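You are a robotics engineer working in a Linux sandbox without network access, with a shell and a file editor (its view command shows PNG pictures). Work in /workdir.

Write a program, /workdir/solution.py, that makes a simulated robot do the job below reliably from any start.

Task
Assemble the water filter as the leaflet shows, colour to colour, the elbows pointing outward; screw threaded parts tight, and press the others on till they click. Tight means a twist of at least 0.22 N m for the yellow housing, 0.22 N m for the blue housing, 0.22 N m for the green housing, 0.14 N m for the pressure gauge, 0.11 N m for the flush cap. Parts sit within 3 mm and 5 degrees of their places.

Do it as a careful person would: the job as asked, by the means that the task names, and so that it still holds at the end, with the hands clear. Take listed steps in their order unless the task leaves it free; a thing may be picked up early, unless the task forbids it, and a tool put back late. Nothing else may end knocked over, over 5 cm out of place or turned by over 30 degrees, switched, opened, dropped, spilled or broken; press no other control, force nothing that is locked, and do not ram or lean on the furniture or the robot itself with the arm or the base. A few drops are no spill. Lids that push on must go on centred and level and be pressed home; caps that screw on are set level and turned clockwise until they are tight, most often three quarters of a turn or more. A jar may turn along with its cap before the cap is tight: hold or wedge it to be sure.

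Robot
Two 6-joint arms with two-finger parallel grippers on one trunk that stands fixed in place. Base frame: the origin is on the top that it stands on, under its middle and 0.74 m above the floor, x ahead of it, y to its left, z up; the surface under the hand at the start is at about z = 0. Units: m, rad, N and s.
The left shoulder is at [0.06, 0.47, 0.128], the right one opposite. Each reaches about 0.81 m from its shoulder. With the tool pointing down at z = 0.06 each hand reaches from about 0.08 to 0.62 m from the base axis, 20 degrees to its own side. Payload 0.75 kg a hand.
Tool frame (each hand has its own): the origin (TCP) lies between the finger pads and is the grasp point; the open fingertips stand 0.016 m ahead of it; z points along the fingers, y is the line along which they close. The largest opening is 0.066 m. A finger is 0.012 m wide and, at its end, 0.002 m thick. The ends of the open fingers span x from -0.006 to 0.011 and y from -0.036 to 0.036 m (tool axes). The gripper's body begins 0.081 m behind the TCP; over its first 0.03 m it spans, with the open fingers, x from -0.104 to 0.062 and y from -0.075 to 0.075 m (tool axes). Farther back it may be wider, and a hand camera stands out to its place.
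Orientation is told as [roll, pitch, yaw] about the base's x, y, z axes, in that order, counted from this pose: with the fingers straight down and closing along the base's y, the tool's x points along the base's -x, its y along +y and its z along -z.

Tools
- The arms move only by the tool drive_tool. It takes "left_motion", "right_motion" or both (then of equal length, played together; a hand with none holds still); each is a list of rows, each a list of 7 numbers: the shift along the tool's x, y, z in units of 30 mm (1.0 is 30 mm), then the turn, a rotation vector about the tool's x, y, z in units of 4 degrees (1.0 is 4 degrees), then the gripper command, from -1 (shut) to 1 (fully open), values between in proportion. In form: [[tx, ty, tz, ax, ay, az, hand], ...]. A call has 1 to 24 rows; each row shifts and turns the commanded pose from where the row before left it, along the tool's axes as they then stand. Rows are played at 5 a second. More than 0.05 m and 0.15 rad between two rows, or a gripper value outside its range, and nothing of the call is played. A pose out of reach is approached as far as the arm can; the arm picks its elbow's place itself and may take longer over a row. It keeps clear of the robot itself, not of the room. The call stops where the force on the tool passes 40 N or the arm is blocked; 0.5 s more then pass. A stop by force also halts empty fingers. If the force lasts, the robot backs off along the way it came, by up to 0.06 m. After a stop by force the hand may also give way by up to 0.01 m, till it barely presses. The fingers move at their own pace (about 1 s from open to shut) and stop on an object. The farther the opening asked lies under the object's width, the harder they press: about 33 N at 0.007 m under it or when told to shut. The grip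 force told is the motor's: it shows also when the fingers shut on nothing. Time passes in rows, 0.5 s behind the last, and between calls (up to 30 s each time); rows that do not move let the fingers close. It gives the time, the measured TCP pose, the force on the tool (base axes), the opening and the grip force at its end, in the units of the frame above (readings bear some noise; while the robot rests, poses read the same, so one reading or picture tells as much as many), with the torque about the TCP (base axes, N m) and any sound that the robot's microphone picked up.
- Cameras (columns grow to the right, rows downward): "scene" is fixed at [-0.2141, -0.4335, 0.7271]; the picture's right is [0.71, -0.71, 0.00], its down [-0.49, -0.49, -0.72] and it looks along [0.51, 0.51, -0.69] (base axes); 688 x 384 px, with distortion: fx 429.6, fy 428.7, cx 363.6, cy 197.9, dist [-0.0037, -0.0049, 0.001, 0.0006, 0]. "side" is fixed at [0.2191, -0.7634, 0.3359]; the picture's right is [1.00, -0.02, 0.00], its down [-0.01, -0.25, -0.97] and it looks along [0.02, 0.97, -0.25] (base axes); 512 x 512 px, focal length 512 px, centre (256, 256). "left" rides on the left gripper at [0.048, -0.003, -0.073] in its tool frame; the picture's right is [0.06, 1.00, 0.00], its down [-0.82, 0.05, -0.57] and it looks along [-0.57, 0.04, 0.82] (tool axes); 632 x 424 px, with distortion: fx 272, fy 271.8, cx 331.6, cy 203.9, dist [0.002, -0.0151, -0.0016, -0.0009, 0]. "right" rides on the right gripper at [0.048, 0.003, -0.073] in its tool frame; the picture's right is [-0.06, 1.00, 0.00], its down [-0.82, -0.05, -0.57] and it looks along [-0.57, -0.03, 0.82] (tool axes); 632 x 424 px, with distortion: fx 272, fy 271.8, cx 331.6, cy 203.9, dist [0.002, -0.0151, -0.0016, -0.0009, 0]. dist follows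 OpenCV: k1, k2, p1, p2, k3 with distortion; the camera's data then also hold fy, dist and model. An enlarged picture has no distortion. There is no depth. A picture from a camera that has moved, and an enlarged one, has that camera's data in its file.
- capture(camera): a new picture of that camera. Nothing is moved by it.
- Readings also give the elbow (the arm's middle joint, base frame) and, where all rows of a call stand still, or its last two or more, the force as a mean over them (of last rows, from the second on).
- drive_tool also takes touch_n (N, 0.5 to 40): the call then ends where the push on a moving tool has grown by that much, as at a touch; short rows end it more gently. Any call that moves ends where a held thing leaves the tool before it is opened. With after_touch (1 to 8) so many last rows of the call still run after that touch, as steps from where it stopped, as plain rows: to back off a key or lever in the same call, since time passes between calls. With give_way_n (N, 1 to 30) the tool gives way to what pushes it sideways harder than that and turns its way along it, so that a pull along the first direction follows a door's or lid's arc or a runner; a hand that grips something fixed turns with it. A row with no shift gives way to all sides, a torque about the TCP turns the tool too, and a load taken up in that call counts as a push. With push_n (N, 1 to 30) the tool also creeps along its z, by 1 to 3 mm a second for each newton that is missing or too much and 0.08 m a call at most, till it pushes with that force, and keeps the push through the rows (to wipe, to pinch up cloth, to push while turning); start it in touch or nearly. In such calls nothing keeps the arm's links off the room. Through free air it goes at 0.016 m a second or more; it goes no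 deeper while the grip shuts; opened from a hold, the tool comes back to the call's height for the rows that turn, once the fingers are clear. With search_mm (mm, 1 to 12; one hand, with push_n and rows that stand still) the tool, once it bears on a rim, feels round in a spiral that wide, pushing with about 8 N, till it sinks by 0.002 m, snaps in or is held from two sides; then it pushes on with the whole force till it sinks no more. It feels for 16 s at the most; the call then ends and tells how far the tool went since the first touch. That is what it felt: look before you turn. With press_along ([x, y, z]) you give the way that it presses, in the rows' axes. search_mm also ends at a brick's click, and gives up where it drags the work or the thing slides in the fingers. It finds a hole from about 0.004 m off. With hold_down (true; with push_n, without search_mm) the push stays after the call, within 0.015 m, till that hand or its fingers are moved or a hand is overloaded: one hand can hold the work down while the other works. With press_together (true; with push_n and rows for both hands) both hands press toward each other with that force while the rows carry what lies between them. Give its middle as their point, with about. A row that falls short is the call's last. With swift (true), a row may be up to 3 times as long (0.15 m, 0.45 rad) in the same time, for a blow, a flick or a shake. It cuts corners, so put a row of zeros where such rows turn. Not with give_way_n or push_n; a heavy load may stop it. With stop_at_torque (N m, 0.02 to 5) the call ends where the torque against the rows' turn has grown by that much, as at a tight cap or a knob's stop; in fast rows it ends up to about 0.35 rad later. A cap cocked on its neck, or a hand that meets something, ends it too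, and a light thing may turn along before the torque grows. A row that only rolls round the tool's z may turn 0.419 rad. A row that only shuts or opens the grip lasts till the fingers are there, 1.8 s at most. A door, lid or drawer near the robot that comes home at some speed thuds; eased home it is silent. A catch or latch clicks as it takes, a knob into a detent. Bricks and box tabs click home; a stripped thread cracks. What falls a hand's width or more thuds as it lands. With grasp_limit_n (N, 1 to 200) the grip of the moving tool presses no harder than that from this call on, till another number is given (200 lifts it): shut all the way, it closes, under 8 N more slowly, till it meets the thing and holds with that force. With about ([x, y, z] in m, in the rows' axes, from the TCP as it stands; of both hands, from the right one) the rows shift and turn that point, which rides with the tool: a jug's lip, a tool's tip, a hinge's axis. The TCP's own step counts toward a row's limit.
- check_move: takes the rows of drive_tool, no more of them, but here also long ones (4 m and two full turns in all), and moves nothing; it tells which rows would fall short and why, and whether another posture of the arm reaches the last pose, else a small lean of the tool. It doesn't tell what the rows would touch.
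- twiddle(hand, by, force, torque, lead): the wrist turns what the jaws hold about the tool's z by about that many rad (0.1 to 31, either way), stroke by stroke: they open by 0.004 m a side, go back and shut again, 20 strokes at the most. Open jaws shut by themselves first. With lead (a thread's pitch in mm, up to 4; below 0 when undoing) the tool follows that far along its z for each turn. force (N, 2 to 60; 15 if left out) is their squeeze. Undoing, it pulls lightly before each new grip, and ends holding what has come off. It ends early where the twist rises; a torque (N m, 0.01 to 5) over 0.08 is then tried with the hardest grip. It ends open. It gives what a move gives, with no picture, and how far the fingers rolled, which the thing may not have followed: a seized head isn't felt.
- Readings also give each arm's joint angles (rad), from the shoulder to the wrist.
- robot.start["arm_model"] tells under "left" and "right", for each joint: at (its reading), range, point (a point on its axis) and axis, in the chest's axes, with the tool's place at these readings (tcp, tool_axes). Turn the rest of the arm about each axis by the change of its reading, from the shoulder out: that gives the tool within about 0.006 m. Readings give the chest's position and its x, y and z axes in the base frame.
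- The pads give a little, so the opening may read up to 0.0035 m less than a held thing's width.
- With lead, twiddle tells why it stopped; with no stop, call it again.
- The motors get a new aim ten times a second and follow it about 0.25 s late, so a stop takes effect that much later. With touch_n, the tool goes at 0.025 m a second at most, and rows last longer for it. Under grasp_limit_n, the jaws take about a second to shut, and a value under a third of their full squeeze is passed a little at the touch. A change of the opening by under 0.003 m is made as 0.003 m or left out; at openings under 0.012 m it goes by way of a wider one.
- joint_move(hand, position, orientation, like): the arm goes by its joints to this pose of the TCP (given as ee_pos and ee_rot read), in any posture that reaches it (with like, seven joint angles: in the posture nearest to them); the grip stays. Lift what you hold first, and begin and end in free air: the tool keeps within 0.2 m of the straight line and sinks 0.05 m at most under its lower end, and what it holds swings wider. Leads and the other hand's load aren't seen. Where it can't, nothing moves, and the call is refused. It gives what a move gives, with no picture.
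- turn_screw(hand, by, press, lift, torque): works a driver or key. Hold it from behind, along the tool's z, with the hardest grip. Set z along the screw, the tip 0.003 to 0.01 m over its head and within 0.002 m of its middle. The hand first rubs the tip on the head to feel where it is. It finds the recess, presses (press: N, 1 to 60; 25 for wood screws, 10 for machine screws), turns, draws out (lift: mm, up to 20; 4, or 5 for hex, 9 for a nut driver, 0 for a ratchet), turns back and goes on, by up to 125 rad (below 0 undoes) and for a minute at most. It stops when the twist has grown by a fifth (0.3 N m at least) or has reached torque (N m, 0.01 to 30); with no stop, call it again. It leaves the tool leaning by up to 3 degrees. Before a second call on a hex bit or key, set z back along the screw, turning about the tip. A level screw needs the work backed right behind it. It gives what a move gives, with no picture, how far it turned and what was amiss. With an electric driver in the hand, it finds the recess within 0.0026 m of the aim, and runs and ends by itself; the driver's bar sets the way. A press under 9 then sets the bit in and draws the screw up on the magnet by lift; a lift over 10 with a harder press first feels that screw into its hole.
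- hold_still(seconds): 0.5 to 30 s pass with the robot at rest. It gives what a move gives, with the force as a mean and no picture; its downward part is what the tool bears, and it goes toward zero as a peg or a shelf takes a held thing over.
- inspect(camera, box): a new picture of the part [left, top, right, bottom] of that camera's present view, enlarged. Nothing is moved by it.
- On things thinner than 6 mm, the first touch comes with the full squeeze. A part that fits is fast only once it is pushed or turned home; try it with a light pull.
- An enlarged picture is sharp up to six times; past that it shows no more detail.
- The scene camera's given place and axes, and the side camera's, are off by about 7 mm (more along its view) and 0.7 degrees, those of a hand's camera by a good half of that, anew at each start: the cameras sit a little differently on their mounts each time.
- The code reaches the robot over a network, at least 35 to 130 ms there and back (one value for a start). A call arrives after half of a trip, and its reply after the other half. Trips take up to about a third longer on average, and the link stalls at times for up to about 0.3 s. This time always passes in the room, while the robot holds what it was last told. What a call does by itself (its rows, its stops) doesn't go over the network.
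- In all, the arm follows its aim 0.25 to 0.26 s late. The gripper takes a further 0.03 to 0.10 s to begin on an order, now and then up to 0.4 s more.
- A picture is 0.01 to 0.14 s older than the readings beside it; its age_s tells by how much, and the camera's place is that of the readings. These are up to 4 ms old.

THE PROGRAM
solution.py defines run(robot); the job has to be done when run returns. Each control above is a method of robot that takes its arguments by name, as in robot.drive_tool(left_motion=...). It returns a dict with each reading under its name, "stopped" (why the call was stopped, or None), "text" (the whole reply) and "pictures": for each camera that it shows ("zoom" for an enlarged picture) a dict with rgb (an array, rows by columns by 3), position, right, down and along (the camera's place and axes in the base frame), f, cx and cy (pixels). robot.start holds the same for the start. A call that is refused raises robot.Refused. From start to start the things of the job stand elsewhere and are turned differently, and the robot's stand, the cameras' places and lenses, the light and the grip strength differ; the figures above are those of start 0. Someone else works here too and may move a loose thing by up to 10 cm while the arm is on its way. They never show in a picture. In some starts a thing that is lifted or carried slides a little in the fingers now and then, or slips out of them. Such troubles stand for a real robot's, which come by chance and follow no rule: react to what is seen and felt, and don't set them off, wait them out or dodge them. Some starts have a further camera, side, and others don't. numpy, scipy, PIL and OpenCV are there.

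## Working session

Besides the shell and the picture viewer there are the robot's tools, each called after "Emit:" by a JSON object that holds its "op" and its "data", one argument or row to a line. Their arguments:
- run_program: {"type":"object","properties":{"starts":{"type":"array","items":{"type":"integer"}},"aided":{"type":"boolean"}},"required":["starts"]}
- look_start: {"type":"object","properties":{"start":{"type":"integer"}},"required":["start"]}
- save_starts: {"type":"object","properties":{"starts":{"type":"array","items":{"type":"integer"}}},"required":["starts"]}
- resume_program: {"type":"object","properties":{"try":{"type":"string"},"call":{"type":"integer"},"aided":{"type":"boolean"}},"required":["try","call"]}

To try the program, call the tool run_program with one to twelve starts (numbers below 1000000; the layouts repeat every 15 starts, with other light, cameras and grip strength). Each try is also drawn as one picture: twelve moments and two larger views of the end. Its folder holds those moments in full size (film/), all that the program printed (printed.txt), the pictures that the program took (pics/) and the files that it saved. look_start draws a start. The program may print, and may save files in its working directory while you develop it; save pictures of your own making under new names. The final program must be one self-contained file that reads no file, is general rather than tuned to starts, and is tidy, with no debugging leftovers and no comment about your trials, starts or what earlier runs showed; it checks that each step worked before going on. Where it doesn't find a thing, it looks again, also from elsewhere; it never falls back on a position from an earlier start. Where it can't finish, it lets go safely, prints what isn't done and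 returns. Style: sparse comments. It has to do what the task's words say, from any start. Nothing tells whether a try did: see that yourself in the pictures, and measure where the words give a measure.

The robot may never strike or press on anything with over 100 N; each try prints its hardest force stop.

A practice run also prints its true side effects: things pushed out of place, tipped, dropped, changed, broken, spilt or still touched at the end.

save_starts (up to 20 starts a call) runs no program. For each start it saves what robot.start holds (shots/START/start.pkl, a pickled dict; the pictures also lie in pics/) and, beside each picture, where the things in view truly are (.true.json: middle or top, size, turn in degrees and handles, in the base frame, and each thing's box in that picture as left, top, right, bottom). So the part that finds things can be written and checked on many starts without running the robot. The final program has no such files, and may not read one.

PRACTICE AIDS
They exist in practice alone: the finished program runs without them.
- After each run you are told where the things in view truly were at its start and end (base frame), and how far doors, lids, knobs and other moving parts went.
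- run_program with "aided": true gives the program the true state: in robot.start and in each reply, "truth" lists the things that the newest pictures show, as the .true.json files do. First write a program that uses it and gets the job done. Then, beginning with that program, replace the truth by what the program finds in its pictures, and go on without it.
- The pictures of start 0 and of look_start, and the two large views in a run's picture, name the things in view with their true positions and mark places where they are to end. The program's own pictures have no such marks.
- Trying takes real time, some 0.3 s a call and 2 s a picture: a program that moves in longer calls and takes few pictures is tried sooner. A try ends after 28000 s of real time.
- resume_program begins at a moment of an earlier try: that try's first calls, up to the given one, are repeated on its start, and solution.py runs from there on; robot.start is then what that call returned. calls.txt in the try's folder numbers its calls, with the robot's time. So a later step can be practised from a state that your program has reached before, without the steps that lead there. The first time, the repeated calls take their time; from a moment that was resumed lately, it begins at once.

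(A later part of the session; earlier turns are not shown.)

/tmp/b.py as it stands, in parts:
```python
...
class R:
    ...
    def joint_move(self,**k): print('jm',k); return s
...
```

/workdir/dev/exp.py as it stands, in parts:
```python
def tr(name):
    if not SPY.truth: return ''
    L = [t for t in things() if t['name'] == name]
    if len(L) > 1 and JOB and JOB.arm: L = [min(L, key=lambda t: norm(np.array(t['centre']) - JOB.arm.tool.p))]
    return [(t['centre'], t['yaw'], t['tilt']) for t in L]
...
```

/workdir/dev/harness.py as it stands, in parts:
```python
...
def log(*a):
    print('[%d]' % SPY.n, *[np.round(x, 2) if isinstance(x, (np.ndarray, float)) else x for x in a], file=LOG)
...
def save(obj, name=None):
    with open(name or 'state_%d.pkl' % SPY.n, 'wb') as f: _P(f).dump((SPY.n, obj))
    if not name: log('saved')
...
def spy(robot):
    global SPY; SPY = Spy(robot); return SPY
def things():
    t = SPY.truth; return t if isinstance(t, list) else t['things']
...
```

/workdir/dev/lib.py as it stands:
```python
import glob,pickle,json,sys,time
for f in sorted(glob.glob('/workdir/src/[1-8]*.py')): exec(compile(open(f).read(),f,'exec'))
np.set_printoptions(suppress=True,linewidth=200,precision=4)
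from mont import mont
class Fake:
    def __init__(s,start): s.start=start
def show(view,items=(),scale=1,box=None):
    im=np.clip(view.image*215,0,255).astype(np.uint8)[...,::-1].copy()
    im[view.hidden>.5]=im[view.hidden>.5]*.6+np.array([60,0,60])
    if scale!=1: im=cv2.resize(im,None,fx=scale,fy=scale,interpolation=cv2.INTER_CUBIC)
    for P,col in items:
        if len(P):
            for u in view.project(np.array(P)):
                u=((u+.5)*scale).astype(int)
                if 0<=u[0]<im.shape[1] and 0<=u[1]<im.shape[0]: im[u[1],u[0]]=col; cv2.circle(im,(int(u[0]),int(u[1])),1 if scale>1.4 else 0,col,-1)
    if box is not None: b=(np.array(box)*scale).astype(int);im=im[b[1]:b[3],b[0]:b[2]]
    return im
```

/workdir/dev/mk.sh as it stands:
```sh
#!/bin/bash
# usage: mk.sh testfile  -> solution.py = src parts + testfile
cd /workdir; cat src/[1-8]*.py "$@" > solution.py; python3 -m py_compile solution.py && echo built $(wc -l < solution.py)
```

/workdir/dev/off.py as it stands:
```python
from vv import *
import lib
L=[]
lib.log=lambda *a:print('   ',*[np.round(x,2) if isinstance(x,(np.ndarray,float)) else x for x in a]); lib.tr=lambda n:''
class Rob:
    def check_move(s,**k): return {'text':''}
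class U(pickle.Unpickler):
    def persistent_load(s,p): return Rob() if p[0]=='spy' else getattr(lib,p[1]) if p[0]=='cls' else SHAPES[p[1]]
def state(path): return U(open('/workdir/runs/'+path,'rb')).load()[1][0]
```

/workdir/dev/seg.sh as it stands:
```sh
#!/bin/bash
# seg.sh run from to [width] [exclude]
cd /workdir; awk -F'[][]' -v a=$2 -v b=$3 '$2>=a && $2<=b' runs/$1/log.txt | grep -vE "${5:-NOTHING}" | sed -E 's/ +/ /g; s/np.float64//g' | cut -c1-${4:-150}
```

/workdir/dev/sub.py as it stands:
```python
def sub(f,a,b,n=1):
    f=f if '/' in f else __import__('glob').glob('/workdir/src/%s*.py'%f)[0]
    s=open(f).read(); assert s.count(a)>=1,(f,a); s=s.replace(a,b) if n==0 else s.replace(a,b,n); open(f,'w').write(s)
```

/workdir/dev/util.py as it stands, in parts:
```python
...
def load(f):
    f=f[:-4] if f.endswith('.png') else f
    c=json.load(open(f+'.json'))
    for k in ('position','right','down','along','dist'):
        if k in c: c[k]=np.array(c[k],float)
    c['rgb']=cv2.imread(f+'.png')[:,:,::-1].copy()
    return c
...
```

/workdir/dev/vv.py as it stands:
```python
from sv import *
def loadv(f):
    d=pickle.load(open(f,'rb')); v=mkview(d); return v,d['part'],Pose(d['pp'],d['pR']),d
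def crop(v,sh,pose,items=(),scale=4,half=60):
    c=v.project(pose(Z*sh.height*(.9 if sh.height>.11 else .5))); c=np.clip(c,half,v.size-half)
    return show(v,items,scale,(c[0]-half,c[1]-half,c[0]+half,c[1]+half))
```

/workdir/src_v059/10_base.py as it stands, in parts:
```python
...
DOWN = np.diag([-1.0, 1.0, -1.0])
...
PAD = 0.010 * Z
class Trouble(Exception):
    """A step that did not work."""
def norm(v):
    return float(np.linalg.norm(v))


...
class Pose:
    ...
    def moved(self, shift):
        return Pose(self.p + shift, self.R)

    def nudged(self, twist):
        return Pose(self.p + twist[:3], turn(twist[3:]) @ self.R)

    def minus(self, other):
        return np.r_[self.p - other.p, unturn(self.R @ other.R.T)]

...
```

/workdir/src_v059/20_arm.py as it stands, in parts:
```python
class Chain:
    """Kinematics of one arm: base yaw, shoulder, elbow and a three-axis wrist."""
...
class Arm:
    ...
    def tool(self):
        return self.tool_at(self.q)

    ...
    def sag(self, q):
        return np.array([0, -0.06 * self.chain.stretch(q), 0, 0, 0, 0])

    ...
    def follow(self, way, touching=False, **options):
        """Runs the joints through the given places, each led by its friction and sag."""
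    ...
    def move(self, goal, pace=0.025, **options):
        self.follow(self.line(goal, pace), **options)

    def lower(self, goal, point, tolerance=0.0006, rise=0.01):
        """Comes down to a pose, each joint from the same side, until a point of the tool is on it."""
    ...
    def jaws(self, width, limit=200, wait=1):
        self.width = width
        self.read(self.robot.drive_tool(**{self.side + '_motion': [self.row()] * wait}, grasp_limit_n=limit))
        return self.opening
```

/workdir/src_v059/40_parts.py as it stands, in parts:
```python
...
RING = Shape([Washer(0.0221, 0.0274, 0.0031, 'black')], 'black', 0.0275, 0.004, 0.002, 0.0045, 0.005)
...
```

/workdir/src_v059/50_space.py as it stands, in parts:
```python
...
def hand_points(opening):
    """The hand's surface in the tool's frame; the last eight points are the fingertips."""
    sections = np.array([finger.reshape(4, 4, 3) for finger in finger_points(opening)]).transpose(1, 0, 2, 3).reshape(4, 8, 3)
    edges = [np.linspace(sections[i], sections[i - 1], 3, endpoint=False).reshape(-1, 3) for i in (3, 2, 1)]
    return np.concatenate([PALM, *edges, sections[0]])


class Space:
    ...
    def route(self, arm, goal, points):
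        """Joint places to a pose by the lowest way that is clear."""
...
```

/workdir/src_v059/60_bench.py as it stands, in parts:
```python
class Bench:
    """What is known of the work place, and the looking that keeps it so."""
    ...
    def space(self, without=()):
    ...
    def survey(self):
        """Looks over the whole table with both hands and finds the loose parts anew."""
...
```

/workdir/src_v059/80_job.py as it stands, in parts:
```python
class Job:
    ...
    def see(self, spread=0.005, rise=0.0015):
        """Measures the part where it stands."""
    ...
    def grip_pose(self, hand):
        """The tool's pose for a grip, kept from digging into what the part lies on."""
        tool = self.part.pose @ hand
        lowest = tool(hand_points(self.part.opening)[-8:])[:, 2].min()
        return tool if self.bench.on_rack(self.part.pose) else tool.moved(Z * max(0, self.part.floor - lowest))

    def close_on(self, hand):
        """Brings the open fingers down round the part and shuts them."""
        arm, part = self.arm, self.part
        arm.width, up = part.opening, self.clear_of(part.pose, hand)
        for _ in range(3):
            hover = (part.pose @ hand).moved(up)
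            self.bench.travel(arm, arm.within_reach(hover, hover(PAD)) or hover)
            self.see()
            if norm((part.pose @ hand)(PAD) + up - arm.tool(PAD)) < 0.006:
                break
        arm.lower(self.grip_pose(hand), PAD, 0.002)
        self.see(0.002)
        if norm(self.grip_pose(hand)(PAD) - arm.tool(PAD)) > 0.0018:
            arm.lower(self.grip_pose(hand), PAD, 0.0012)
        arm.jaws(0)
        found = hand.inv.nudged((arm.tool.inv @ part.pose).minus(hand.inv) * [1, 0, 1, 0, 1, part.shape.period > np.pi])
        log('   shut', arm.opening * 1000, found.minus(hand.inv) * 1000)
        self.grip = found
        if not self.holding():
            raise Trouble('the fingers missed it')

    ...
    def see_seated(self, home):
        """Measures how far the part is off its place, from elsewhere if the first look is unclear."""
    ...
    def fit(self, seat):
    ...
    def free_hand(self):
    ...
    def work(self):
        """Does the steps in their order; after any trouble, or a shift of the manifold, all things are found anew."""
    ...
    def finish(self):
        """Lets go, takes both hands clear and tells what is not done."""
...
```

```bash
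cd /workdir; cut -c1-220 runs/062_start39/log.txt; cat runs/062_start39/calls.txt; python3 - <<'E'
import pickle,glob
for f in sorted(glob.glob('/workdir/shots/*/start.pkl')):
    s=pickle.load(open(f,'rb')); print(f.split('/')[3], s['right_joint angles'][3], end='; ')
E
```

```text
[2] [1.122, 0.876, 0.0, 0.185, 0.002, 2.098, 1.117] [1.121, 0.92, 0.0, 0.068, 0.002, 2.164, 1.117] [1.12 0.74 0.4  0.   1.99 1.12]
[3]     drive_tool stopped in row 21 (right hand): the arm was blocked; the commanded pose is now the measured one stopped in row 21 (right hand): the arm was blocked; the commanded pose is now the measured one
[3] [0.892, 0.86, 0.0, 0.033, 0.009, 2.21, 0.897] [-0.09 -0.39  1.71  0.    1.8  -0.09] [ 0.38 -0.07  0.27] [3.7 5.9 5.5]
1 0.8 s joint_move
2 1.8 s joint_move
3 7.1 s drive_tool
0 0.274; 1 1.733; 10 1.735; 11 1.733; 12 1.735; 13 1.733; 14 1.733; 2 1.733; 22 0.183; 3 1.733; 39 0.185; 4 1.733; 5 1.735; 6 1.733; 7 1.735; 8 0.253; 9 1.731; 
```

```bash
cd /workdir/dev; python3 - <<'E'
from sub import sub
sub('20', "-1, 0.98))", "-1, 1))")
sub('20', """        self.aim = self.q + self.sag(self.q) + self.leads.mean(0)
        pose =""", """        self.aim = self.q + self.sag(self.q) + self.leads.mean(0)
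        if self.aim[2] < 0.4:
            # An all but straight elbow has to be bent firmly, or it may fold the wrong way.
            self.aim += (0.7 - self.aim[2]) * np.array([0, -0.5, 1, 0, -0.5, 0])
        pose =""")
sub('80', """        rise = self.see_seated(home)[2]
""", """        rise = self.see_seated(home, 0.003)[2]
""")
sub('80', """    def see_seated(self, home):
        \"\"\"Measures how far the part is off its place, from elsewhere if the first look is unclear.\"\"\"
        arm, part, bench = self.arm, self.part, self.bench
""", """    def see_seated(self, home, expected=np.inf):
        \"\"\"Measures how far the part is off its place; also from elsewhere if that is unclear or higher than expected.\"\"\"
        arm, part, bench, found = self.arm, self.part, self.bench, []
""")
sub('80', """                part.pose = fit.pose
                return fit.pose.minus(home)
        raise Trouble('it is not on its seat')
""", """                found.append(fit.pose.minus(home))
                if found[0][2] < expected:
                    break
        if not found:
            raise Trouble('it is not on its seat')
        part.pose = home.nudged(np.median(found, 0))
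        return part.pose.minus(home)
""")
E
cd ..; grep -B7 "shut" runs/060_start3*/log.txt | grep -E "lower" | awk -F'[][]' '{split($1,a,"/"); k=a[2]; if (k==pk && $2==pc+1) {n++; s=s" | "$4} else {n=1; s=$4}; pk=k; pc=$2; if (n==6) print k, $2, s}' | sed -E 's/ +/ /g' | cut -c1-200; grep -h "seated" runs/060_start3*/log.txt | grep "0.103\]" | awk -F'[][]' '{split($4,a," "); printf "%s ", a[3]}'; echo;  grep -h "seated" runs/060_start3*/log.txt | grep -E "0.052\]|0.047\]|\[\]" | awk -F'[][]' '{split($4,a," "); printf "%s ", a[3]}'
```

```text
060_start31 133 2.72 -1.91 -1.93 | -3.28 3. 3.18 | -1.64 0.86 0.98 | 3.01 -2.39 -1.63 | -2.77 2.22 0.06 | -2.24 0.11 1.17
060_start32 157 -1.36 1.41 2.12 | 1.81 -1.88 -2.1 | -1.99 0.9 -1.69 | 4.22 -1.68 -2.08 | -2.4 1.72 0.31 | 5.09 -6.1 -5.59
060_start34 145 3.55 -7.29 -7.54 | 3.61 -6.07 -7.29 | -6.24 5.61 5.33 | -5.54 4.62 5.44 | -4.16 1.6 3.96 | -2.35 0.62 2.89
060_start35 94 -1.43 -2.56 0.03 | 1.81 2.78 -2.37 | 0.94 2.04 -2.38 | 3.01 1.4 -2.23 | 1.27 1.9 -1.99 | -1.78 -2.99 3.54
0.85 2.13 1.55 0.67 1.48 0.83 2.52 2.26 1.38 4.71 3.74 1.95 -0.15 0.38 2.09 -0.95 1.45 0.89 -1.44 1.63 -0.11 -0.9 1.38 0.78 2.38 1.62 -0.12 0.4 1.43 1.76 -1.24 -0.1 
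-0.13 -0.34 0.5 -0.58 -0.09 0.96 -3. 1.34 3.1 0.24 -0.04 1.24 0.61 0.4 -0.42 -1.37 -1.59 0.14 -4.23 -0.57 0.17 -0.25 0.07 0.03 0.75 0.1 0.57 0.95 -0.2 -0.38 0.94 0.55 
```

```bash
cd /workdir; dev/seg.sh 060_start34 128 147 130 "saved|seated|END|MOVED"; sed -n 138,146p runs/060_start34/calls.txt | tr '\n' ' '; echo; dev/seg.sh 060_start35 80 95 130 "saved|seated|END|MOVED|found"
```

```text
[131] STEP seal ring on the green neck
[131] direct 3.2 [((1.41), 'right', 0), ((1.41), 'right', 0), ((1.43), 'left', 0), ((1.44), 'left', 0)]
[131] plan 3.2 right 0.15 [315.03 -55.43 33.87]
[135] see [-0.03 3.21 -3.66 -0. 0. -0. ] 103 0.9
[136] lower [-2.95 -0.43 0.44] [ 3.55 -11.34 20. -0.31 -7.6 1.33]
[137] lower [ 5.57 -7.27 -7.21] [-12.5 8.18 8.6 -7.93 -4.26 -0.41]
[138] lower [-1.57 1.13 2.28] [ 1.36 -7.27 5.9 5.56 -3.11 -6.9 ]
[139] see [-0.94 0.75 -0.16 -0. 0. 0. ] 92 0.96
[140] lower [ 3.55 -7.29 -7.54] [-12.89 -0.13 24.81 0.82 -13.69 2.14]
[141] lower [ 3.61 -6.07 -7.29] [-8.94 13.96 -2.63 -6.54 8.11 -3.33]
[142] lower [-6.24 5.61 5.33] [ 12.5 -16.77 14.14 5.22 -9.75 0.11]
[143] lower [-5.54 4.62 5.44] [ 11.34 -10.04 0.75 3.23 4.53 2.83]
[144] lower [-4.16 1.6 3.96] [ 6.47 -16.78 18.66 2.24 -7.08 -3.84]
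[145] lower [-2.35 0.62 2.89] [ 4.5 -7.97 5.56 -1.82 2.4 1.69]
[146] shut 4.9 [ 2.41 0. -3.77 -0. 2.75 -0. ]
138 209.8 s drive_tool 139 209.9 s capture 140 211.8 s drive_tool 141 213.5 s drive_tool 142 215.1 s drive_tool 143 217.1 s drive_tool 144 219.0 s drive_tool 145 220.8 s drive_tool 146 222.1 s drive_tool 
[83] manifold [-0.63 -0.12 0.01 -0. -0. -0.16] 11 [-1.42 0.57 0.14 0. 0. 0. ]
[83] leaflet 0.5 [0.51 0.17 0. ] -0.15
[83] STEP seal ring on the yellow neck
[83] direct 2.48 [((1.41), 'left', 0), ((1.41), 'left', 0), ((1.87), 'left', 0.15), ((1.88), 'left', 0.15)]
[83] plan 2.48 left 0 [307.87 137.42 35.86]
[86] see [ 0.39 0.38 0.07 -0. 0. -0. ] 95 0.93
[87] lower [-0.89 -1.7 -0.51] [ 3.05 2.15 -1.86 2.14 -0.43 7.55]
[88] see [-0.11 0.01 -0.22 -0. 0. 0. ] 83 0.9
[89] lower [-1.43 -2.56 0.03] [ 5.05 5.71 -9.96 2.42 9.81 9.38]
[90] lower [ 1.81 2.78 -2.37] [-5.03 0.98 6.9 -4.6 -8.56 2.51]
[91] lower [ 0.94 2.04 -2.38] [ -3.46 -0.85 10.11 -2.59 -12.1 5.22]
[92] lower [ 3.01 1.4 -2.23] [-5.1 7.86 -5.39 -3.44 -1.14 -1.13]
[93] lower [ 1.27 1.9 -1.99] [-3.35 5.31 -1.91 -3.47 2.26 3.72]
[94] lower [-1.78 -2.99 3.54] [ 4.36 -5.56 -3.31 6.99 4.49 -12.56]
[95] shut 4.8 [ 1.59 0. -4.59 0. 1.21 -0. ]
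```

```bash
cd /workdir; python3 - <<'E'
import cv2,numpy as np
a=cv2.imread('runs/060_start34/v0135_see.png')[0:300,130:530]; b=cv2.imread('runs/060_start34/v0139_see.png')[0:300,130:530]
cv2.imwrite('pics/ringpick.png',cv2.resize(np.hstack([a,b]),None,fx=1.4,fy=1.4,interpolation=cv2.INTER_CUBIC))
E
```

```text
(no output)
```

View /workdir/pics/ringpick.png

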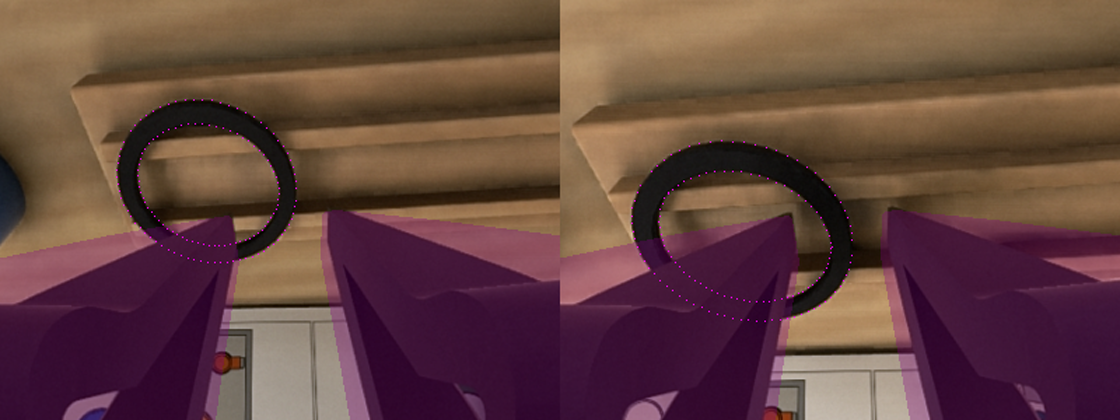

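```bash
cd /workdir/dev; python3 - <<'E'
from sub import sub
sub('80', """        arm.lower(self.grip_pose(hand), PAD, 0.002)
        self.see(0.002)
        if norm(self.grip_pose(hand)(PAD) - arm.tool(PAD)) > 0.0018:
            arm.lower(self.grip_pose(hand), PAD, 0.0012)
""", """        short = Z * 0.007 * (part.shape is RING)
        arm.lower(self.grip_pose(hand).moved(short), PAD, 0.002)
        self.see(0.002)
        if norm(self.grip_pose(hand)(PAD) + short - arm.tool(PAD)) > 0.0018:
            arm.lower(self.grip_pose(hand).moved(short), PAD, 0.0012)
        if short.any():
            arm.move(self.grip_pose(hand), 0.003, touching=True)
""")
E
cat > e10.py <<'E'
def run(robot):
    global JOB
    JOB = job = Job(spy(robot)); b = job.bench
    rng = np.random.default_rng(int(robot.start['pictures']['left']['rgb'].sum()) % 100000)
    todo = {job.seats[i].label for i in [rng.integers(0, 3), rng.integers(3, 6), rng.integers(6, 9), rng.integers(9, 12), *rng.choice(np.arange(12, 17), 2, replace=False)]}
    plain = Bench.travel; now = [None]
    def travel(self, arm, goal, without=(), load=np.zeros((0, 3))):
        if len(load) and now[0] in todo:
            todo.discard(now[0])
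            way = self.space(without).route(arm, goal, np.r_[load, hand_points(max(arm.width, arm.opening))])
            arm.follow(way[:1 + rng.integers(len(way))]); log('DROP', job.part.name, tr(job.part.name))
            arm.jaws(min(.066, job.part.shape.width + .012), wait=2); arm.jaws(0, wait=8); SPY.capture(camera='scene')
            log('LANDED', [(t['centre'], t['tilt']) for t in things() if t['name'] == job.part.name]); save((job, None))
            raise Trouble('dropped')
        plain(self, arm, goal, without, load)
    Bench.travel = travel
    seats = job.seats
    for seat in seats:
        if seat.base and not seat.base.part: continue
        now[0], job.seats = seat.label, [seat]
        try:
            job.work()
            if not seat.part: log('FAILED', seat.label); job.free_hand(); b.survey()
        except Exception:
            import traceback; log('EXC', traceback.format_exc())
    job.seats = seats; log('DONE', sum(bool(s.part) for s in seats)); job.finish()
def print(*a, file=None, _p=print):
    if file: _p(*a, file=file)
E
cd ..; dev/mk.sh dev/harness.py dev/exp.py dev/e10.py
```

```text
built 1870
```

Emit:
{"op": "run_program", "data": {
  "starts": [31,34,35,39],
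  "aided": true
}}

```text
start 31: the program ran to its end; ended at 4669 s after 3422 calls; force stops 1, the hardest at 44 N; side effects: none; picture: runs/063_start31/film.png
truly, at the start (base frame, m): seal ring middle [0.421, 0.106, 0.029], turned -91.0 degrees; seal ring middle [0.42, 0.018, 0.029], turned -91.0 degrees; seal ring middle [0.418, -0.07, 0.029], turned -91.0 degrees; yellow cartridge middle [0.438, 0.328, 0.05], turned -97.0 degrees; yellow housing middle [0.426, -0.273, 0.063], turned -107.0 degrees; vent cap middle [0.155, -0.08, 0.009], turned -75.0 degrees; blue cartridge middle [0.344, 0.391, 0.05], turned -95.0 degrees; blue housing middle [0.437, -0.164, 0.063], turned -84.0 degrees; vent cap middle [0.148, -0.19, 0.009], turned -118.0 degrees; green cartridge middle [0.448, 0.265, 0.05], turned -92.0 degrees; green housing middle [0.318, -0.204, 0.063], turned -99.0 degrees; vent cap middle [0.189, -0.236, 0.009], turned -116.0 degrees; orange elbow middle [0.354, 0.271, 0.019], turned 154.0 degrees; teal elbow middle [0.318, 0.33, 0.019], turned -18.0 degrees; tap grip middle [0.153, 0.207, 0.015], turned -31.0 degrees; pressure gauge middle [0.202, 0.346, 0.016], turned -88.0 degrees
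truly, at the end (base frame, m): seal ring middle [0.293, 0.165, 0.038], turned -134.0 degrees; seal ring middle [0.304, 0.074, 0.038], turned -137.0 degrees; seal ring middle [0.418, -0.07, 0.029], turned -91.0 degrees; yellow cartridge middle [0.438, 0.328, 0.05], turned -97.0 degrees; yellow housing middle [0.426, -0.273, 0.063], turned -107.0 degrees; vent cap middle [0.155, -0.08, 0.009], turned -75.0 degrees; blue cartridge middle [0.344, 0.391, 0.05], turned -95.0 degrees; blue housing middle [0.437, -0.164, 0.063], turned -84.0 degrees; vent cap middle [0.148, -0.19, 0.009], turned -118.0 degrees; green cartridge middle [0.448, 0.265, 0.05], turned -92.0 degrees; green housing middle [0.318, -0.204, 0.063], turned -99.0 degrees; vent cap middle [0.189, -0.236, 0.009], turned -116.0 degrees; orange elbow middle [0.354, 0.271, 0.019], turned 154.0 degrees; teal elbow middle [0.318, 0.33, 0.019], turned -18.0 degrees; tap grip middle [0.153, 0.207, 0.015], turned -31.0 degrees; pressure gauge middle [0.202, 0.346, 0.016], turned -88.0 degrees

start 34: the program ran to its end; ended at 5074 s after 3480 calls; force stops 1, the hardest at 40 N; side effects: none; picture: runs/063_start34/film.png
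truly, at the start (base frame, m): seal ring middle [0.445, 0.124, 0.029], turned -93.0 degrees; seal ring middle [0.44, 0.036, 0.029], turned -93.0 degrees; seal ring middle [0.436, -0.052, 0.029], turned -93.0 degrees; yellow cartridge middle [0.516, 0.308, 0.05], turned -56.0 degrees; yellow housing middle [0.413, -0.29, 0.063], turned -59.0 degrees; vent cap middle [0.178, -0.155, 0.009], turned -88.0 degrees; blue cartridge middle [0.382, 0.419, 0.05], turned -112.0 degrees; blue housing middle [0.435, -0.158, 0.063], turned -64.0 degrees; vent cap middle [0.207, -0.216, 0.009], turned -75.0 degrees; green cartridge middle [0.403, 0.246, 0.05], turned -118.0 degrees; green housing middle [0.311, -0.192, 0.063], turned -85.0 degrees; vent cap middle [0.149, -0.273, 0.009], turned -57.0 degrees; orange elbow middle [0.337, 0.238, 0.019], turned 174.0 degrees; teal elbow middle [0.273, 0.341, 0.019], turned -7.0 degrees; tap grip middle [0.209, 0.29, 0.015], turned 27.0 degrees; pressure gauge middle [0.144, 0.337, 0.016], turned -117.0 degrees
truly, at the end (base frame, m): seal ring middle [0.204, 0.185, 0.038], turned -113.0 degrees; seal ring middle [0.252, 0.107, 0.038], turned -127.0 degrees; seal ring middle [0.436, -0.052, 0.029], turned -93.0 degrees; yellow cartridge middle [0.205, 0.186, 0.086], turned -78.0 degrees; yellow housing middle [0.205, 0.186, 0.105], turned -132.0 degrees; vent cap middle [0.178, -0.155, 0.009], turned -88.0 degrees; blue cartridge middle [0.253, 0.108, 0.086], turned 81.0 degrees; blue housing middle [0.435, -0.158, 0.063], turned -64.0 degrees; vent cap middle [0.207, -0.216, 0.009], turned -75.0 degrees; green cartridge middle [0.301, 0.03, 0.086], turned -101.0 degrees; green housing middle [0.311, -0.192, 0.063], turned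 -85.0 degrees; vent cap middle [0.149, -0.273, 0.009], turned -57.0 degrees; orange elbow middle [0.334, 0.263, 0.019], turned 155.0 degrees; teal elbow middle [0.273, 0.341, 0.019], turned -7.0 degrees; tap grip middle [0.197, 0.306, 0.018], turned 40.0 degrees; pressure gauge middle [0.202, 0.396, 0.016], turned -116.0 degrees

start 35: the program ran to its end; ended at 6199 s after 3918 calls; force stops 0; side effects: none; picture: runs/063_start35/film.png
truly, at the start (base frame, m): seal ring middle [0.415, 0.117, 0.029], turned -88.0 degrees; seal ring middle [0.417, 0.029, 0.029], turned -88.0 degrees; seal ring middle [0.42, -0.059, 0.029], turned -88.0 degrees; yellow cartridge middle [0.425, 0.337, 0.05], turned -86.0 degrees; yellow housing middle [0.499, -0.182, 0.063], turned -95.0 degrees; vent cap middle [0.139, -0.113, 0.009], turned -117.0 degrees; blue cartridge middle [0.31, 0.397, 0.05], turned -74.0 degrees; blue housing middle [0.41, -0.219, 0.063], turned -107.0 degrees; vent cap middle [0.324, -0.239, 0.009], turned -59.0 degrees; green cartridge middle [0.421, 0.244, 0.05], turned -66.0 degrees; green housing middle [0.313, -0.175, 0.063], turned -112.0 degrees; vent cap middle [0.181, -0.253, 0.009], turned -55.0 degrees; orange elbow middle [0.316, 0.299, 0.019], turned -176.0 degrees; teal elbow middle [0.199, 0.328, 0.019], turned 18.0 degrees; tap grip middle [0.344, 0.241, 0.015], turned 7.0 degrees; pressure gauge middle [0.158, 0.221, 0.016], turned -63.0 degrees
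truly, at the end (base frame, m): seal ring middle [0.311, 0.132, 0.038], turned -152.0 degrees; seal ring middle [0.311, 0.039, 0.038], turned -158.0 degrees; seal ring middle [0.31, -0.053, 0.038], turned -37.0 degrees; yellow cartridge middle [0.349, 0.273, 0.016], turned -5.0 degrees; yellow housing middle [0.312, 0.131, 0.103], turned 121.0 degrees; vent cap middle [0.312, 0.131, 0.165], turned -85.0 degrees; blue cartridge middle [0.311, 0.039, 0.087], turned -117.0 degrees; blue housing middle [0.311, 0.039, 0.103], turned 96.0 degrees; vent cap middle [0.311, 0.039, 0.165], turned -44.0 degrees; green cartridge middle [0.311, -0.053, 0.086], turned -111.0 degrees; green housing middle [0.311, -0.053, 0.103], turned 146.0 degrees; vent cap middle [0.311, -0.053, 0.165], turned -10.0 degrees; orange elbow middle [0.24, 0.17, 0.055], turned -89.0 degrees; teal elbow middle [0.239, -0.09, 0.055], turned -91.0 degrees; tap grip middle [0.385, 0.239, 0.011], turned 99.0 degrees; pressure gauge middle [0.239, 0.04, 0.052], turned 53.0 degrees

start 39: the program ran to its end; ended at 2591 s after 1913 calls; force stops 0; side effects: none; picture: runs/063_start39/film.png
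truly, at the start (base frame, m): seal ring middle [0.469, 0.162, 0.029], turned -97.0 degrees; seal ring middle [0.459, 0.074, 0.029], turned -97.0 degrees; seal ring middle [0.449, -0.013, 0.029], turned -97.0 degrees; yellow cartridge middle [0.433, 0.334, 0.05], turned -84.0 degrees; yellow housing middle [0.41, -0.27, 0.063], turned -71.0 degrees; vent cap middle [0.137, -0.116, 0.009], turned -97.0 degrees; blue cartridge middle [0.523, 0.296, 0.05], turned -95.0 degrees; blue housing middle [0.423, -0.12, 0.063], turned -73.0 degrees; vent cap middle [0.262, -0.245, 0.009], turned -114.0 degrees; green cartridge middle [0.402, 0.262, 0.05], turned -98.0 degrees; green housing middle [0.324, -0.21, 0.063], turned -106.0 degrees; vent cap middle [0.212, -0.286, 0.009], turned -60.0 degrees; orange elbow middle [0.331, 0.255, 0.019], turned -173.0 degrees; teal elbow middle [0.354, 0.352, 0.019], turned -14.0 degrees; tap grip middle [0.136, 0.164, 0.015], turned -12.0 degrees; pressure gauge middle [0.177, 0.255, 0.016], turned -67.0 degrees
truly, at the end (base frame, m): seal ring middle [0.312, -0.051, 0.038], turned -138.0 degrees; seal ring middle [0.311, 0.134, 0.038], turned -144.0 degrees; seal ring middle [0.311, 0.041, 0.038], turned 163.0 degrees; yellow cartridge middle [0.311, 0.133, 0.086], turned -116.0 degrees; yellow housing middle [0.311, 0.133, 0.103], turned 146.0 degrees; vent cap middle [0.311, 0.133, 0.165], turned -97.0 degrees; blue cartridge middle [0.311, 0.041, 0.086], turned -139.0 degrees; blue housing middle [0.311, 0.041, 0.103], turned 123.0 degrees; vent cap middle [0.311, 0.041, 0.165], turned 159.0 degrees; green cartridge middle [0.312, -0.051, 0.086], turned 41.0 degrees; green housing middle [0.312, -0.051, 0.103], turned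 92.0 degrees; vent cap middle [0.312, -0.051, 0.165], turned -44.0 degrees; orange elbow middle [0.239, 0.171, 0.055], turned -89.0 degrees; teal elbow middle [0.364, 0.346, 0.01], turned 25.0 degrees; pressure gauge middle [0.239, 0.041, 0.052], turned 36.0 degrees; flush cap middle [0.24, -0.021, 0.047], turned -153.0 degrees
```

```bash
cd /workdir; cat > dev/drops.sh <<'E'
#!/bin/bash
cd /workdir; for d in runs/$1*; do echo "== $d"; grep -E "DROP|LANDED|TROUBLE|FAILED|EXC|DONE|Error|blocked|passed its" $d/log.txt | grep -v " dropped" | sed -E 's/ +/ /g; s/, /,/g; s/ on the [a-z]+ (neck|housing)//; s/TROUBLE/T/' | cut -c1-${2:-125} | awk '{k=$0; sub(/^\[[0-9]+\]/,"",k); if (k!=p) print; p=k}'; done
E
chmod +x dev/drops.sh; dev/drops.sh $(ls runs | tail -1 | cut -c1-3)
```

```text
== runs/063_start31
[105] DROP seal ring [([0.312,0.039,0.092],-152.0,0)]
[108] LANDED [([0.311,0.132,0.038],0),([0.312,0.04,0.038],0),([0.418,-0.07,0.029],0)]
[179] T seal ring the hand was stopped [([0.31,0.045,0.038],-143.0,0)]
[247] T seal ring the hand was stopped [([0.306,0.053,0.038],-142.0,0)]
[317] T seal ring the hand was stopped [([0.305,0.057,0.038],-142.0,0)]
[386] T seal ring the hand was stopped [([0.305,0.058,0.038],-141.0,0)]
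[454] T seal ring the hand was stopped [([0.302,0.061,0.038],-141.0,0)]
[454] FAILED seal ring
[525] drive_tool stopped in row 1 (left hand): the force on the tool passed its limit at 44 N (the readings are from after th
[525] T seal ring the fingers missed it [([0.302,0.061,0.038],-139.0,0)]
[612] T seal ring the hand was stopped [([0.312,0.059,0.038],-140.0,0)]
[690] T seal ring the hand was stopped [([0.309,0.063,0.038],-139.0,0)]
[769] T seal ring the hand was stopped [([0.305,0.071,0.038],-137.0,0)]
[900] T seal ring the hand was stopped [([0.304,0.074,0.038],-137.0,0)]
[977] T seal ring the hand does not get there [([0.304,0.074,0.038],-137.0,0)]
[977] FAILED seal ring
[1023] EXC Traceback (most recent call last):
 if not seat.part: log('FAILED',seat.label); job.free_hand(); b.survey()
[1061] T yellow cartridge the hand does not get there [([0.438,0.328,0.05],-97.0,0)]
[1229] FAILED yellow cartridge
[1262] EXC Traceback (most recent call last):
 if not seat.part: log('FAILED',seat.label); job.free_hand(); b.survey()
[1298] T blue cartridge the hand does not get there [([0.344,0.391,0.05],-95.0,0)]
[1477] FAILED blue cartridge
[1516] EXC Traceback (most recent call last):
 if not seat.part: log('FAILED',seat.label); job.free_hand(); b.survey()
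[1552] T green cartridge the hand does not get there [([0.448,0.265,0.05],-92.0,0)]
[1690] FAILED green cartridge
[1720] EXC Traceback (most recent call last):
 if not seat.part: log('FAILED',seat.label); job.free_hand(); b.survey()
[1754] T yellow housing the hand does not get there [([0.426,-0.273,0.063],-107.0,0)]
[1856] FAILED yellow housing
[1889] EXC Traceback (most recent call last):
 if not seat.part: log('FAILED',seat.label); job.free_hand(); b.survey()
[1893] T blue housing the hand does not get there [([0.437,-0.164,0.063],-84.0,0)]
[2044] FAILED blue housing
[2075] EXC Traceback (most recent call last):
 if not seat.part: log('FAILED',seat.label); job.free_hand(); b.survey()
[2108] T green housing the hand does not get there [([0.318,-0.204,0.063],-99.0,0)]
[2271] FAILED green housing
[2305] EXC Traceback (most recent call last):
 if not seat.part: log('FAILED',seat.label); job.free_hand(); b.survey()
[2335] T flush cap the hand does not get there []
[2497] FAILED flush cap
[2528] EXC Traceback (most recent call last):
 if not seat.part: log('FAILED',seat.label); job.free_hand(); b.survey()
[2532] T pressure gauge the hand does not get there [([0.202,0.346,0.016],-88.0,0)]
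[2690] FAILED pressure gauge
[2720] EXC Traceback (most recent call last):
 if not seat.part: log('FAILED',seat.label); job.free_hand(); b.survey()
[2750] T tap grip the hand does not get there [([0.153,0.207,0.015],-31.0,0)]
[2917] FAILED tap grip
[2952] EXC Traceback (most recent call last):
 if not seat.part: log('FAILED',seat.label); job.free_hand(); b.survey()
[2985] T orange elbow the hand does not get there [([0.354,0.271,0.019],154.0,0)]
[3146] FAILED orange elbow
[3178] EXC Traceback (most recent call last):
 if not seat.part: log('FAILED',seat.label); job.free_hand(); b.survey()
[3211] T teal elbow the hand does not get there [([0.318,0.33,0.019],-18.0,0)]
[3382] FAILED teal elbow
[3420] EXC Traceback (most recent call last):
 if not seat.part: log('FAILED',seat.label); job.free_hand(); b.survey()
[3420] DONE 1
== runs/063_start34
[111] DROP seal ring [([0.313,0.039,0.095],-155.0,0)]
[114] LANDED [([0.312,0.131,0.038],0),([0.312,0.04,0.038],0),([0.436,-0.052,0.029],0)]
[184] T seal ring it is not where it was [([0.312,0.04,0.038],-155.0,0)]
[251] T seal ring the fingers missed it [([0.313,0.041,0.038],-157.0,0)]
[325] T seal ring the hand was stopped [([0.312,0.045,0.038],-157.0,0)]
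[397] drive_tool stopped in row 1 (left hand): the arm was blocked; the commanded pose is now the measured one stopped in row
[398] T seal ring the hand was stopped [([0.303,0.055,0.038],-151.0,0)]
[400] FAILED seal ring
[477] T seal ring the hand was stopped [([0.3,0.051,0.038],-152.0,0)]
[563] T seal ring the fingers missed it [([0.302,0.052,0.038],-155.0,0)]
[643] T seal ring it is not in the fingers [([0.297,0.069,0.038],-159.0,0)]
[713] T seal ring the hand was stopped [([0.31,0.062,0.038],-165.0,0)]
[786] T seal ring the hand was stopped [([0.317,0.062,0.038],-160.0,0)]
[956] drive_tool stopped in row 7 (left hand): the force on the tool passed its limit at 40 N (the readings are from after th
[957] T seal ring the hand was stopped [([0.304,0.089,0.038],-153.0,0)]
[957] FAILED seal ring
[974] EXC Traceback (most recent call last):
 if not seat.part: log('FAILED',seat.label); job.free_hand(); b.survey()
[988] T yellow cartridge its seat is not where it was [([0.318,0.153,0.125],-85.0,0)]
[1117] DROP blue cartridge [([0.327,0.119,0.173],-177.0,0)]
[1120] LANDED [([0.385,0.166,0.016],90)]
[1399] DROP yellow housing [([0.414,-0.291,0.172],-59.0,0)]
[1402] LANDED [([0.414,-0.29,0.063],0)]
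[1559] T yellow housing it does not screw down tight [([0.289,0.182,0.113],-6.0,3)]
[1728] T yellow housing the hand was stopped [([0.266,0.221,0.125],98.0,14)]
[1764] T yellow housing the hand does not get there [([0.266,0.221,0.125],98.0,14)]
[1857] T yellow housing it was not found [([0.205,0.186,0.105],-132.0,0)]
[1857] FAILED yellow housing
[1892] EXC Traceback (most recent call last):
 if not seat.part: log('FAILED',seat.label); job.free_hand(); b.survey()
[1925] T blue housing the hand does not get there [([0.435,-0.158,0.063],-64.0,0)]
[2123] FAILED blue housing
[2158] EXC Traceback (most recent call last):
 if not seat.part: log('FAILED',seat.label); job.free_hand(); b.survey()
[2196] T green housing the hand does not get there [([0.311,-0.192,0.063],-85.0,0)]
[2365] FAILED green housing
[2395] EXC Traceback (most recent call last):
 if not seat.part: log('FAILED',seat.label); job.free_hand(); b.survey()
[2431] T flush cap the hand does not get there []
[2595] FAILED flush cap
[2627] EXC Traceback (most recent call last):
 if not seat.part: log('FAILED',seat.label); job.free_hand(); b.survey()
[2660] T pressure gauge the hand does not get there [([0.202,0.396,0.016],-116.0,0)]
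[2828] FAILED pressure gauge
[2858] EXC Traceback (most recent call last):
 if not seat.part: log('FAILED',seat.label); job.free_hand(); b.survey()
[2862] T tap grip the hand does not get there [([0.197,0.306,0.018],40.0,60)]
[3033] FAILED tap grip
[3065] EXC Traceback (most recent call last):
 if not seat.part: log('FAILED',seat.label); job.free_hand(); b.survey()
[3100] T orange elbow the hand does not get there [([0.334,0.263,0.019],155.0,0)]
[3259] FAILED orange elbow
[3291] EXC Traceback (most recent call last):
 if not seat.part: log('FAILED',seat.label); job.free_hand(); b.survey()
[3324] T teal elbow the hand does not get there [([0.273,0.341,0.019],-7.0,0)]
[3476] FAILED teal elbow
[3480] EXC Traceback (most recent call last):
 if not seat.part: log('FAILED',seat.label); job.free_hand(); b.survey()
[3480] DONE 4
== runs/063_start35
[134] DROP seal ring [([0.321,-0.05,0.107],-28.0,0)]
[137] LANDED [([0.312,0.132,0.038],0),([0.312,0.04,0.038],0),([0.324,-0.052,0.047],19)]
[204] T seal ring the fingers missed it [([0.324,-0.052,0.047],-29.0,19)]
[335] T seal ring the fingers missed it [([0.322,-0.053,0.047],-23.0,19)]
[407] T seal ring the fingers missed it [([0.317,-0.054,0.048],-36.0,22)]
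[480] T seal ring the hand was stopped [([0.311,-0.053,0.038],-36.0,0)]
[480] FAILED seal ring
[553] DROP yellow cartridge [([0.335,0.213,0.128],-120.0,0)]
[556] LANDED [([0.349,0.273,0.016],90)]
[693] T yellow cartridge it has fallen where no hand gets at it [([0.349,0.273,0.016],-5.0,90)]
[1251] FAILED yellow cartridge
[1595] DROP green housing [([0.308,-0.177,0.196],-99.0,1)]
[1598] LANDED [([0.391,-0.226,0.027],90)]
[1724] T green housing the hand does not get there [([0.253,-0.363,0.072],-48.0,5)]
[1977] DROP vent cap [([0.181,-0.253,0.108],-55.0,1)]
[1980] LANDED [([0.312,0.131,0.165],0),([0.311,0.039,0.165],0),([0.286,-0.325,0.009],0)]
[2110] DROP flush cap []
[2113] LANDED []
[2216] T flush cap no clear way []
[2896] T tap grip it has fallen where no hand gets at it [([0.385,0.239,0.011],99.0,113)]
[3375] FAILED tap grip
[3477] DROP orange elbow [([0.303,0.344,0.096],-48.0,60)]
[3480] LANDED [([0.303,0.343,0.096],60)]
[3609] T orange elbow no clear way [([0.1,0.178,0.028],6.0,94)]
[3917] DONE 14
== runs/063_start39
[4] drive_tool stopped in row 21 (right hand): the arm was blocked; the commanded pose is now the measured one stopped in row
[5] T seal ring the hand was stopped [([0.469,0.162,0.029],-97.0,0),([0.459,0.074,0.029],-97.0,0),([0.449,-0.013,0.029],-97.0
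[6] drive_tool stopped in row 18 (right hand): the arm was blocked; the commanded pose is now the measured one stopped in row
[7] T seal ring the hand was stopped [([0.469,0.162,0.029],-97.0,0),([0.459,0.074,0.029],-97.0,0),([0.449,-0.013,0.029],-97.0
[8] drive_tool stopped in row 15 (right hand): the arm was blocked; the commanded pose is now the measured one stopped in row
[9] T seal ring the hand was stopped [([0.469,0.162,0.029],-97.0,0),([0.459,0.074,0.029],-97.0,0),([0.449,-0.013,0.029],-97.0
[10] drive_tool stopped in row 13 (right hand): the arm was blocked; the commanded pose is now the measured one stopped in ro
[11] T seal ring the hand was stopped [([0.469,0.162,0.029],-97.0,0),([0.459,0.074,0.029],-97.0,0),([0.449,-0.013,0.029],-97.
[12] drive_tool stopped in row 14 (right hand): the arm was blocked; the commanded pose is now the measured one stopped in ro
[13] T seal ring the hand was stopped [([0.469,0.162,0.029],-97.0,0),([0.459,0.074,0.029],-97.0,0),([0.449,-0.013,0.029],-97.
[125] DROP seal ring [([0.386,0.0,0.109],-128.0,2)]
[128] LANDED [([0.469,0.162,0.029],0),([0.312,0.133,0.038],0),([0.393,0.007,0.002],0)]
[311] DROP green cartridge [([0.327,0.086,0.222],-120.0,0)]
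[314] LANDED [([0.404,0.069,0.016],90)]
[725] DROP green housing [([0.299,-0.208,0.212],-28.0,0)]
[728] LANDED [([0.359,-0.159,0.027],90)]
[909] DROP vent cap [([0.317,-0.017,0.206],-101.0,0)]
[912] LANDED [([0.311,0.133,0.165],0),([0.417,0.068,0.009],0),([0.212,-0.286,0.009],0)]
[1377] DROP orange elbow [([0.239,0.172,0.103],-90.0,0)]
[1380] LANDED [([0.238,0.17,0.056],0)]
[1507] DROP teal elbow [([0.353,0.353,0.061],-14.0,0)]
[1510] LANDED [([0.364,0.346,0.01],95)]
[1576] T teal elbow it is not where it was [([0.364,0.346,0.01],25.0,95)]
[1867] FAILED teal elbow
[1912] DONE 16
```

```bash
cd /workdir; dev/seg.sh 063_start31 960 985 200 "saved|found|stray" | head -12; grep -c "out of reach" runs/063_start3[14]/log.txt; ls runs/063_start31/state* | tr '\n' ' ' | sed 's/runs.063_start31.//g'; cd dev; python3 - <<'E'
from off import *
import glob,re
for r in ('063_start31','063_start34'):
  fs=sorted(glob.glob('/workdir/runs/%s/state_*'%r),key=lambda f:int(re.findall(r'\d+',f)[-1]))
  for f in fs[-3:]:
    j=state(f[14:])
    for a in j.bench.arms: print(f[-9:],a.side,np.round(a.leads.mean(0)*1000), np.round(a.reply[a.side+'_joint angles'],2))
E
```

```text
[960] manifold [-1.24 2.39 -0. 0. -0. 9.16] 11 [-2.39 2.37 0.46 -0. 0. -0. ]
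[971] study [(108, 0.81), (90, 0.62), (85, 0.62), (85, 0.6), (79, 0.57)] [304.09 74.16 40.38] 12.24 [([0.293, 0.165, 0.038], -134.0, 0), ([0.304, 0.074, 0.038], -137.0, 0), ([0.418, -0.07, 0.029], -91
[971] STEP seal ring on the green neck
[971] direct 3.02 [((1.41), 'right', 0), ((1.41), 'left', 0), ((1.41), 'right', 0), ((1.42), 'left', 0)]
[971] plan 3.02 right 0 [316.28 -17.31 35.54]
[977] TROUBLE seal ring on the green neck the hand does not get there [([0.304, 0.074, 0.038], -137.0, 0)]
[977] FAILED seal ring on the green neck
runs/063_start31/log.txt:0
runs/063_start34/log.txt:0
state_108.pkl state_167.pkl state_237.pkl state_307.pkl state_378.pkl state_443.pkl state_519.pkl state_599.pkl state_679.pkl state_759.pkl state_77.pkl state_842.pkl state_96.pkl state_971.pkl e_759.pkl left [ 0. 10. -8. -2. -1. -1.] [ 0.76  0.45  0.    1.41  0.44  1.35 -1.79]
e_759.pkl right [-26.  -7. -51.  -3.   4.   4.] [-0.09 -0.37  0.    1.72 -0.    1.83 -0.06]
e_842.pkl left [-1. 10. -8.  1.  1.  2.] [ 0.75  0.42  0.    1.46  0.44  1.34 -1.8 ]
e_842.pkl right [-26. -20. -28.   1.   4.   1.] [-0.09 -0.37  0.    1.7   0.    1.83 -0.07]
e_971.pkl left [-0. 10. -1.  0. -5.  0.] [ 0.75  0.42  0.    1.47  0.44  1.33 -1.8 ]
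e_971.pkl right [-16. -20. -41.   1.  11.   7.] [-0.05 -0.36  0.    1.69 -0.04  1.83 -0.03]
_1612.pkl left [-3.  5. -9.  1.  0. -0.] [-0.09 -0.36  0.    1.7  -0.    1.86 -0.13]
_1612.pkl right [ 26. -11. -11. -24.  -3.  40.] [ 0.81 -0.34  0.    1.85  0.05  1.65 -1.62]
_1719.pkl left [-2. 12. -8. -1.  0.  2.] [ 0.53  0.36  0.    1.29  0.44  1.67 -1.88]
_1719.pkl right [ -8. -31.  -4.   3. -11.   8.] [-0.08 -0.38  0.    1.7   0.04  1.81 -0.14]
_1857.pkl left [-2.  8. -5. -1. -3. -4.] [ 0.3  -0.26  0.    2.42  0.45  1.24 -2.19]
_1857.pkl right [-16. -41.   8.   6.  -6.  -1.] [-0.09 -0.37  0.    1.7   0.05  1.81 -0.14]
```

```bash
cd /workdir; dev/seg.sh 063_start31 0 980 135 | grep -E "drive_tool|joint_move" | head -16;  grep -h "joint_move" runs/06[03]*/log.txt runs/050*/log.txt | sed -E 's/^\[[0-9]+\] +//; s/[0-9.]+/N/g' | cut -c1-260 | sort | uniq -c; cd dev; python3 - <<'E'
from off import *
import glob,re
fs=sorted(glob.glob('/workdir/runs/063_start31/state_*'),key=lambda f:int(re.findall(r'\d+',f)[-1]))
for f in fs[5:-3]:
    j=state(f[14:]); print(f[-8:],*[np.round(a.leads.mean(0)*1000) for a in j.bench.arms])
E
```

```text
[178] drive_tool stopped in row 3 (left hand): the held thing left the tool; the commanded pose is now the measured one stopped in row 
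[246] drive_tool stopped in row 3 (left hand): the held thing left the tool; the commanded pose is now the measured one stopped in row 
[316] drive_tool stopped in row 4 (left hand): the held thing left the tool; the commanded pose is now the measured one stopped in row 
[385] drive_tool stopped in row 3 (left hand): the held thing left the tool; the commanded pose is now the measured one stopped in row 
[453] drive_tool stopped in row 3 (left hand): the held thing left the tool; the commanded pose is now the measured one stopped in row 
[525] drive_tool stopped in row 1 (left hand): the force on the tool passed its limit at 44 N (the readings are from after the stop); t
[611] drive_tool stopped in row 6 (left hand): the held thing left the tool; the commanded pose is now the measured one stopped in row 
[689] drive_tool stopped in row 3 (left hand): the held thing left the tool; the commanded pose is now the measured one stopped in row 
[768] drive_tool stopped in row 4 (left hand): the held thing left the tool; the commanded pose is now the measured one stopped in row 
[899] drive_tool stopped in row 3 (left hand): the held thing left the tool; the commanded pose is now the measured one stopped in row 
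_307.pkl [ 3.  7. -4.  0. -0. -1.] [ -5.  -4. -10.  -4.  -3.   3.]
_378.pkl [ -0.  11. -10.  -0.  -0.   2.] [-13.  -0. -13.  -2.  -4.   6.]
_443.pkl [ 0.  8. -4. -2. -2.  0.] [-10.  -1. -22. -10.  -1.   7.]
_519.pkl [-0. 10. -6.  0. -1.  0.] [-16. -15. -27.  -1.   1.   9.]
_599.pkl [-11.  22.   2.  -2.   3.   3.] [-19. -16. -35. -12.   1.   3.]
_679.pkl [ 2.  7. -1.  0. -5.  0.] [-24. -14. -52.  -0.   1.   6.]
```

```bash
cd /workdir/dev; python3 - <<'E'
from off import *
import glob,re
fs=sorted(glob.glob('/workdir/runs/060_start31/state_*'),key=lambda f:int(re.findall(r'\d+',f)[-1]))
for f in fs[5:]:
    j=state(f[14:]); L,R=j.bench.arms; new=max((L.reply,R.reply),key=lambda r:r['t'])
    print(f[-8:-4],*[np.round((np.array(new[a.side+'_ee_pos'])-a.told.p)*1000) for a in (L,R)],*[np.round(a.leads.mean(0)*1000)[:3] for a in (L,R)])
E
cat > e9.py <<'E'
def run(robot):
    r = spy(robot); s = robot.start
    ch = Chain(s['arm_model']['right'], np.array(s['chest position']))
    q = np.array(s['right_joint angles'])[Chain.USED]
    for e, extra in ((0.7, 0), (1.0, 0), (1.0, 0), (1.4, 0)):
        aim = q + (e - q[2]) * np.array([0, -0.55, 1, 0, -0.45, 0]); pose = ch.pose(aim)
        out = r.joint_move(hand='right', position=pose.p.tolist(), orientation=Rotation.from_matrix(pose.R @ DOWN).as_euler('xyz').tolist(), like=np.insert(aim, 2, 0).tolist())
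        log(aim, out['right_joint angles'], out['t'], (pose.p - out['right_ee_pos']) * 1000)
E
cd ..; head -4 runs/063_start39/calls.txt; dev/mk.sh dev/harness.py dev/exp.py dev/e9.py
```

```text
_203 [0. 0. 0.] [-0. -0.  0.] [  0.  22. -21.] [-1. 13. -8.]
_266 [-0.  0.  0.] [0. 0. 0.] [  3.  14. -10.] [ -4.  15. -14.]
_332 [0. 0. 0.] [-0.  0. -0.] [ -1.  17. -10.] [ 1. 13. -0.]
_399 [0. 0. 0.] [-0.  0. -0.] [-3.  9. -5.] [-0.  7.  4.]
_447 [-0.  0. -0.] [0. 0. 0.] [-5. 12. -6.] [ 5.  8. -5.]
_471 [0. 0. 0.] [-1. -1.  0.] [0. 4. 0.] [ 1. 11. -6.]
_497 [-0.  0. -0.] [0. 0. 0.] [-10.   5.  -1.] [  1.   9. -12.]
_523 [-0.  0. -0.] [0. 0. 0.] [-10.   5.  -1.] [-0.  9. -6.]
_707 [0. 0. 0.] [-1.  0. -1.] [-2.  6. -2.] [-3.  7. -3.]
_844 [0. 0. 0.] [-1.  0. -1.] [-2. 12. -7.] [-3.  7. -3.]
_875 [0. 0. 0.] [-1.  0. -1.] [ -1.  11. -10.] [-3.  7. -3.]
_929 [0. 0. 0.] [-1.  0. -1.] [ -7.  11. -10.] [-3.  7. -3.]
1 0.8 s joint_move
2 2.1 s joint_move
3 3.9 s drive_tool
4 9.2 s drive_tool
built 1850
```

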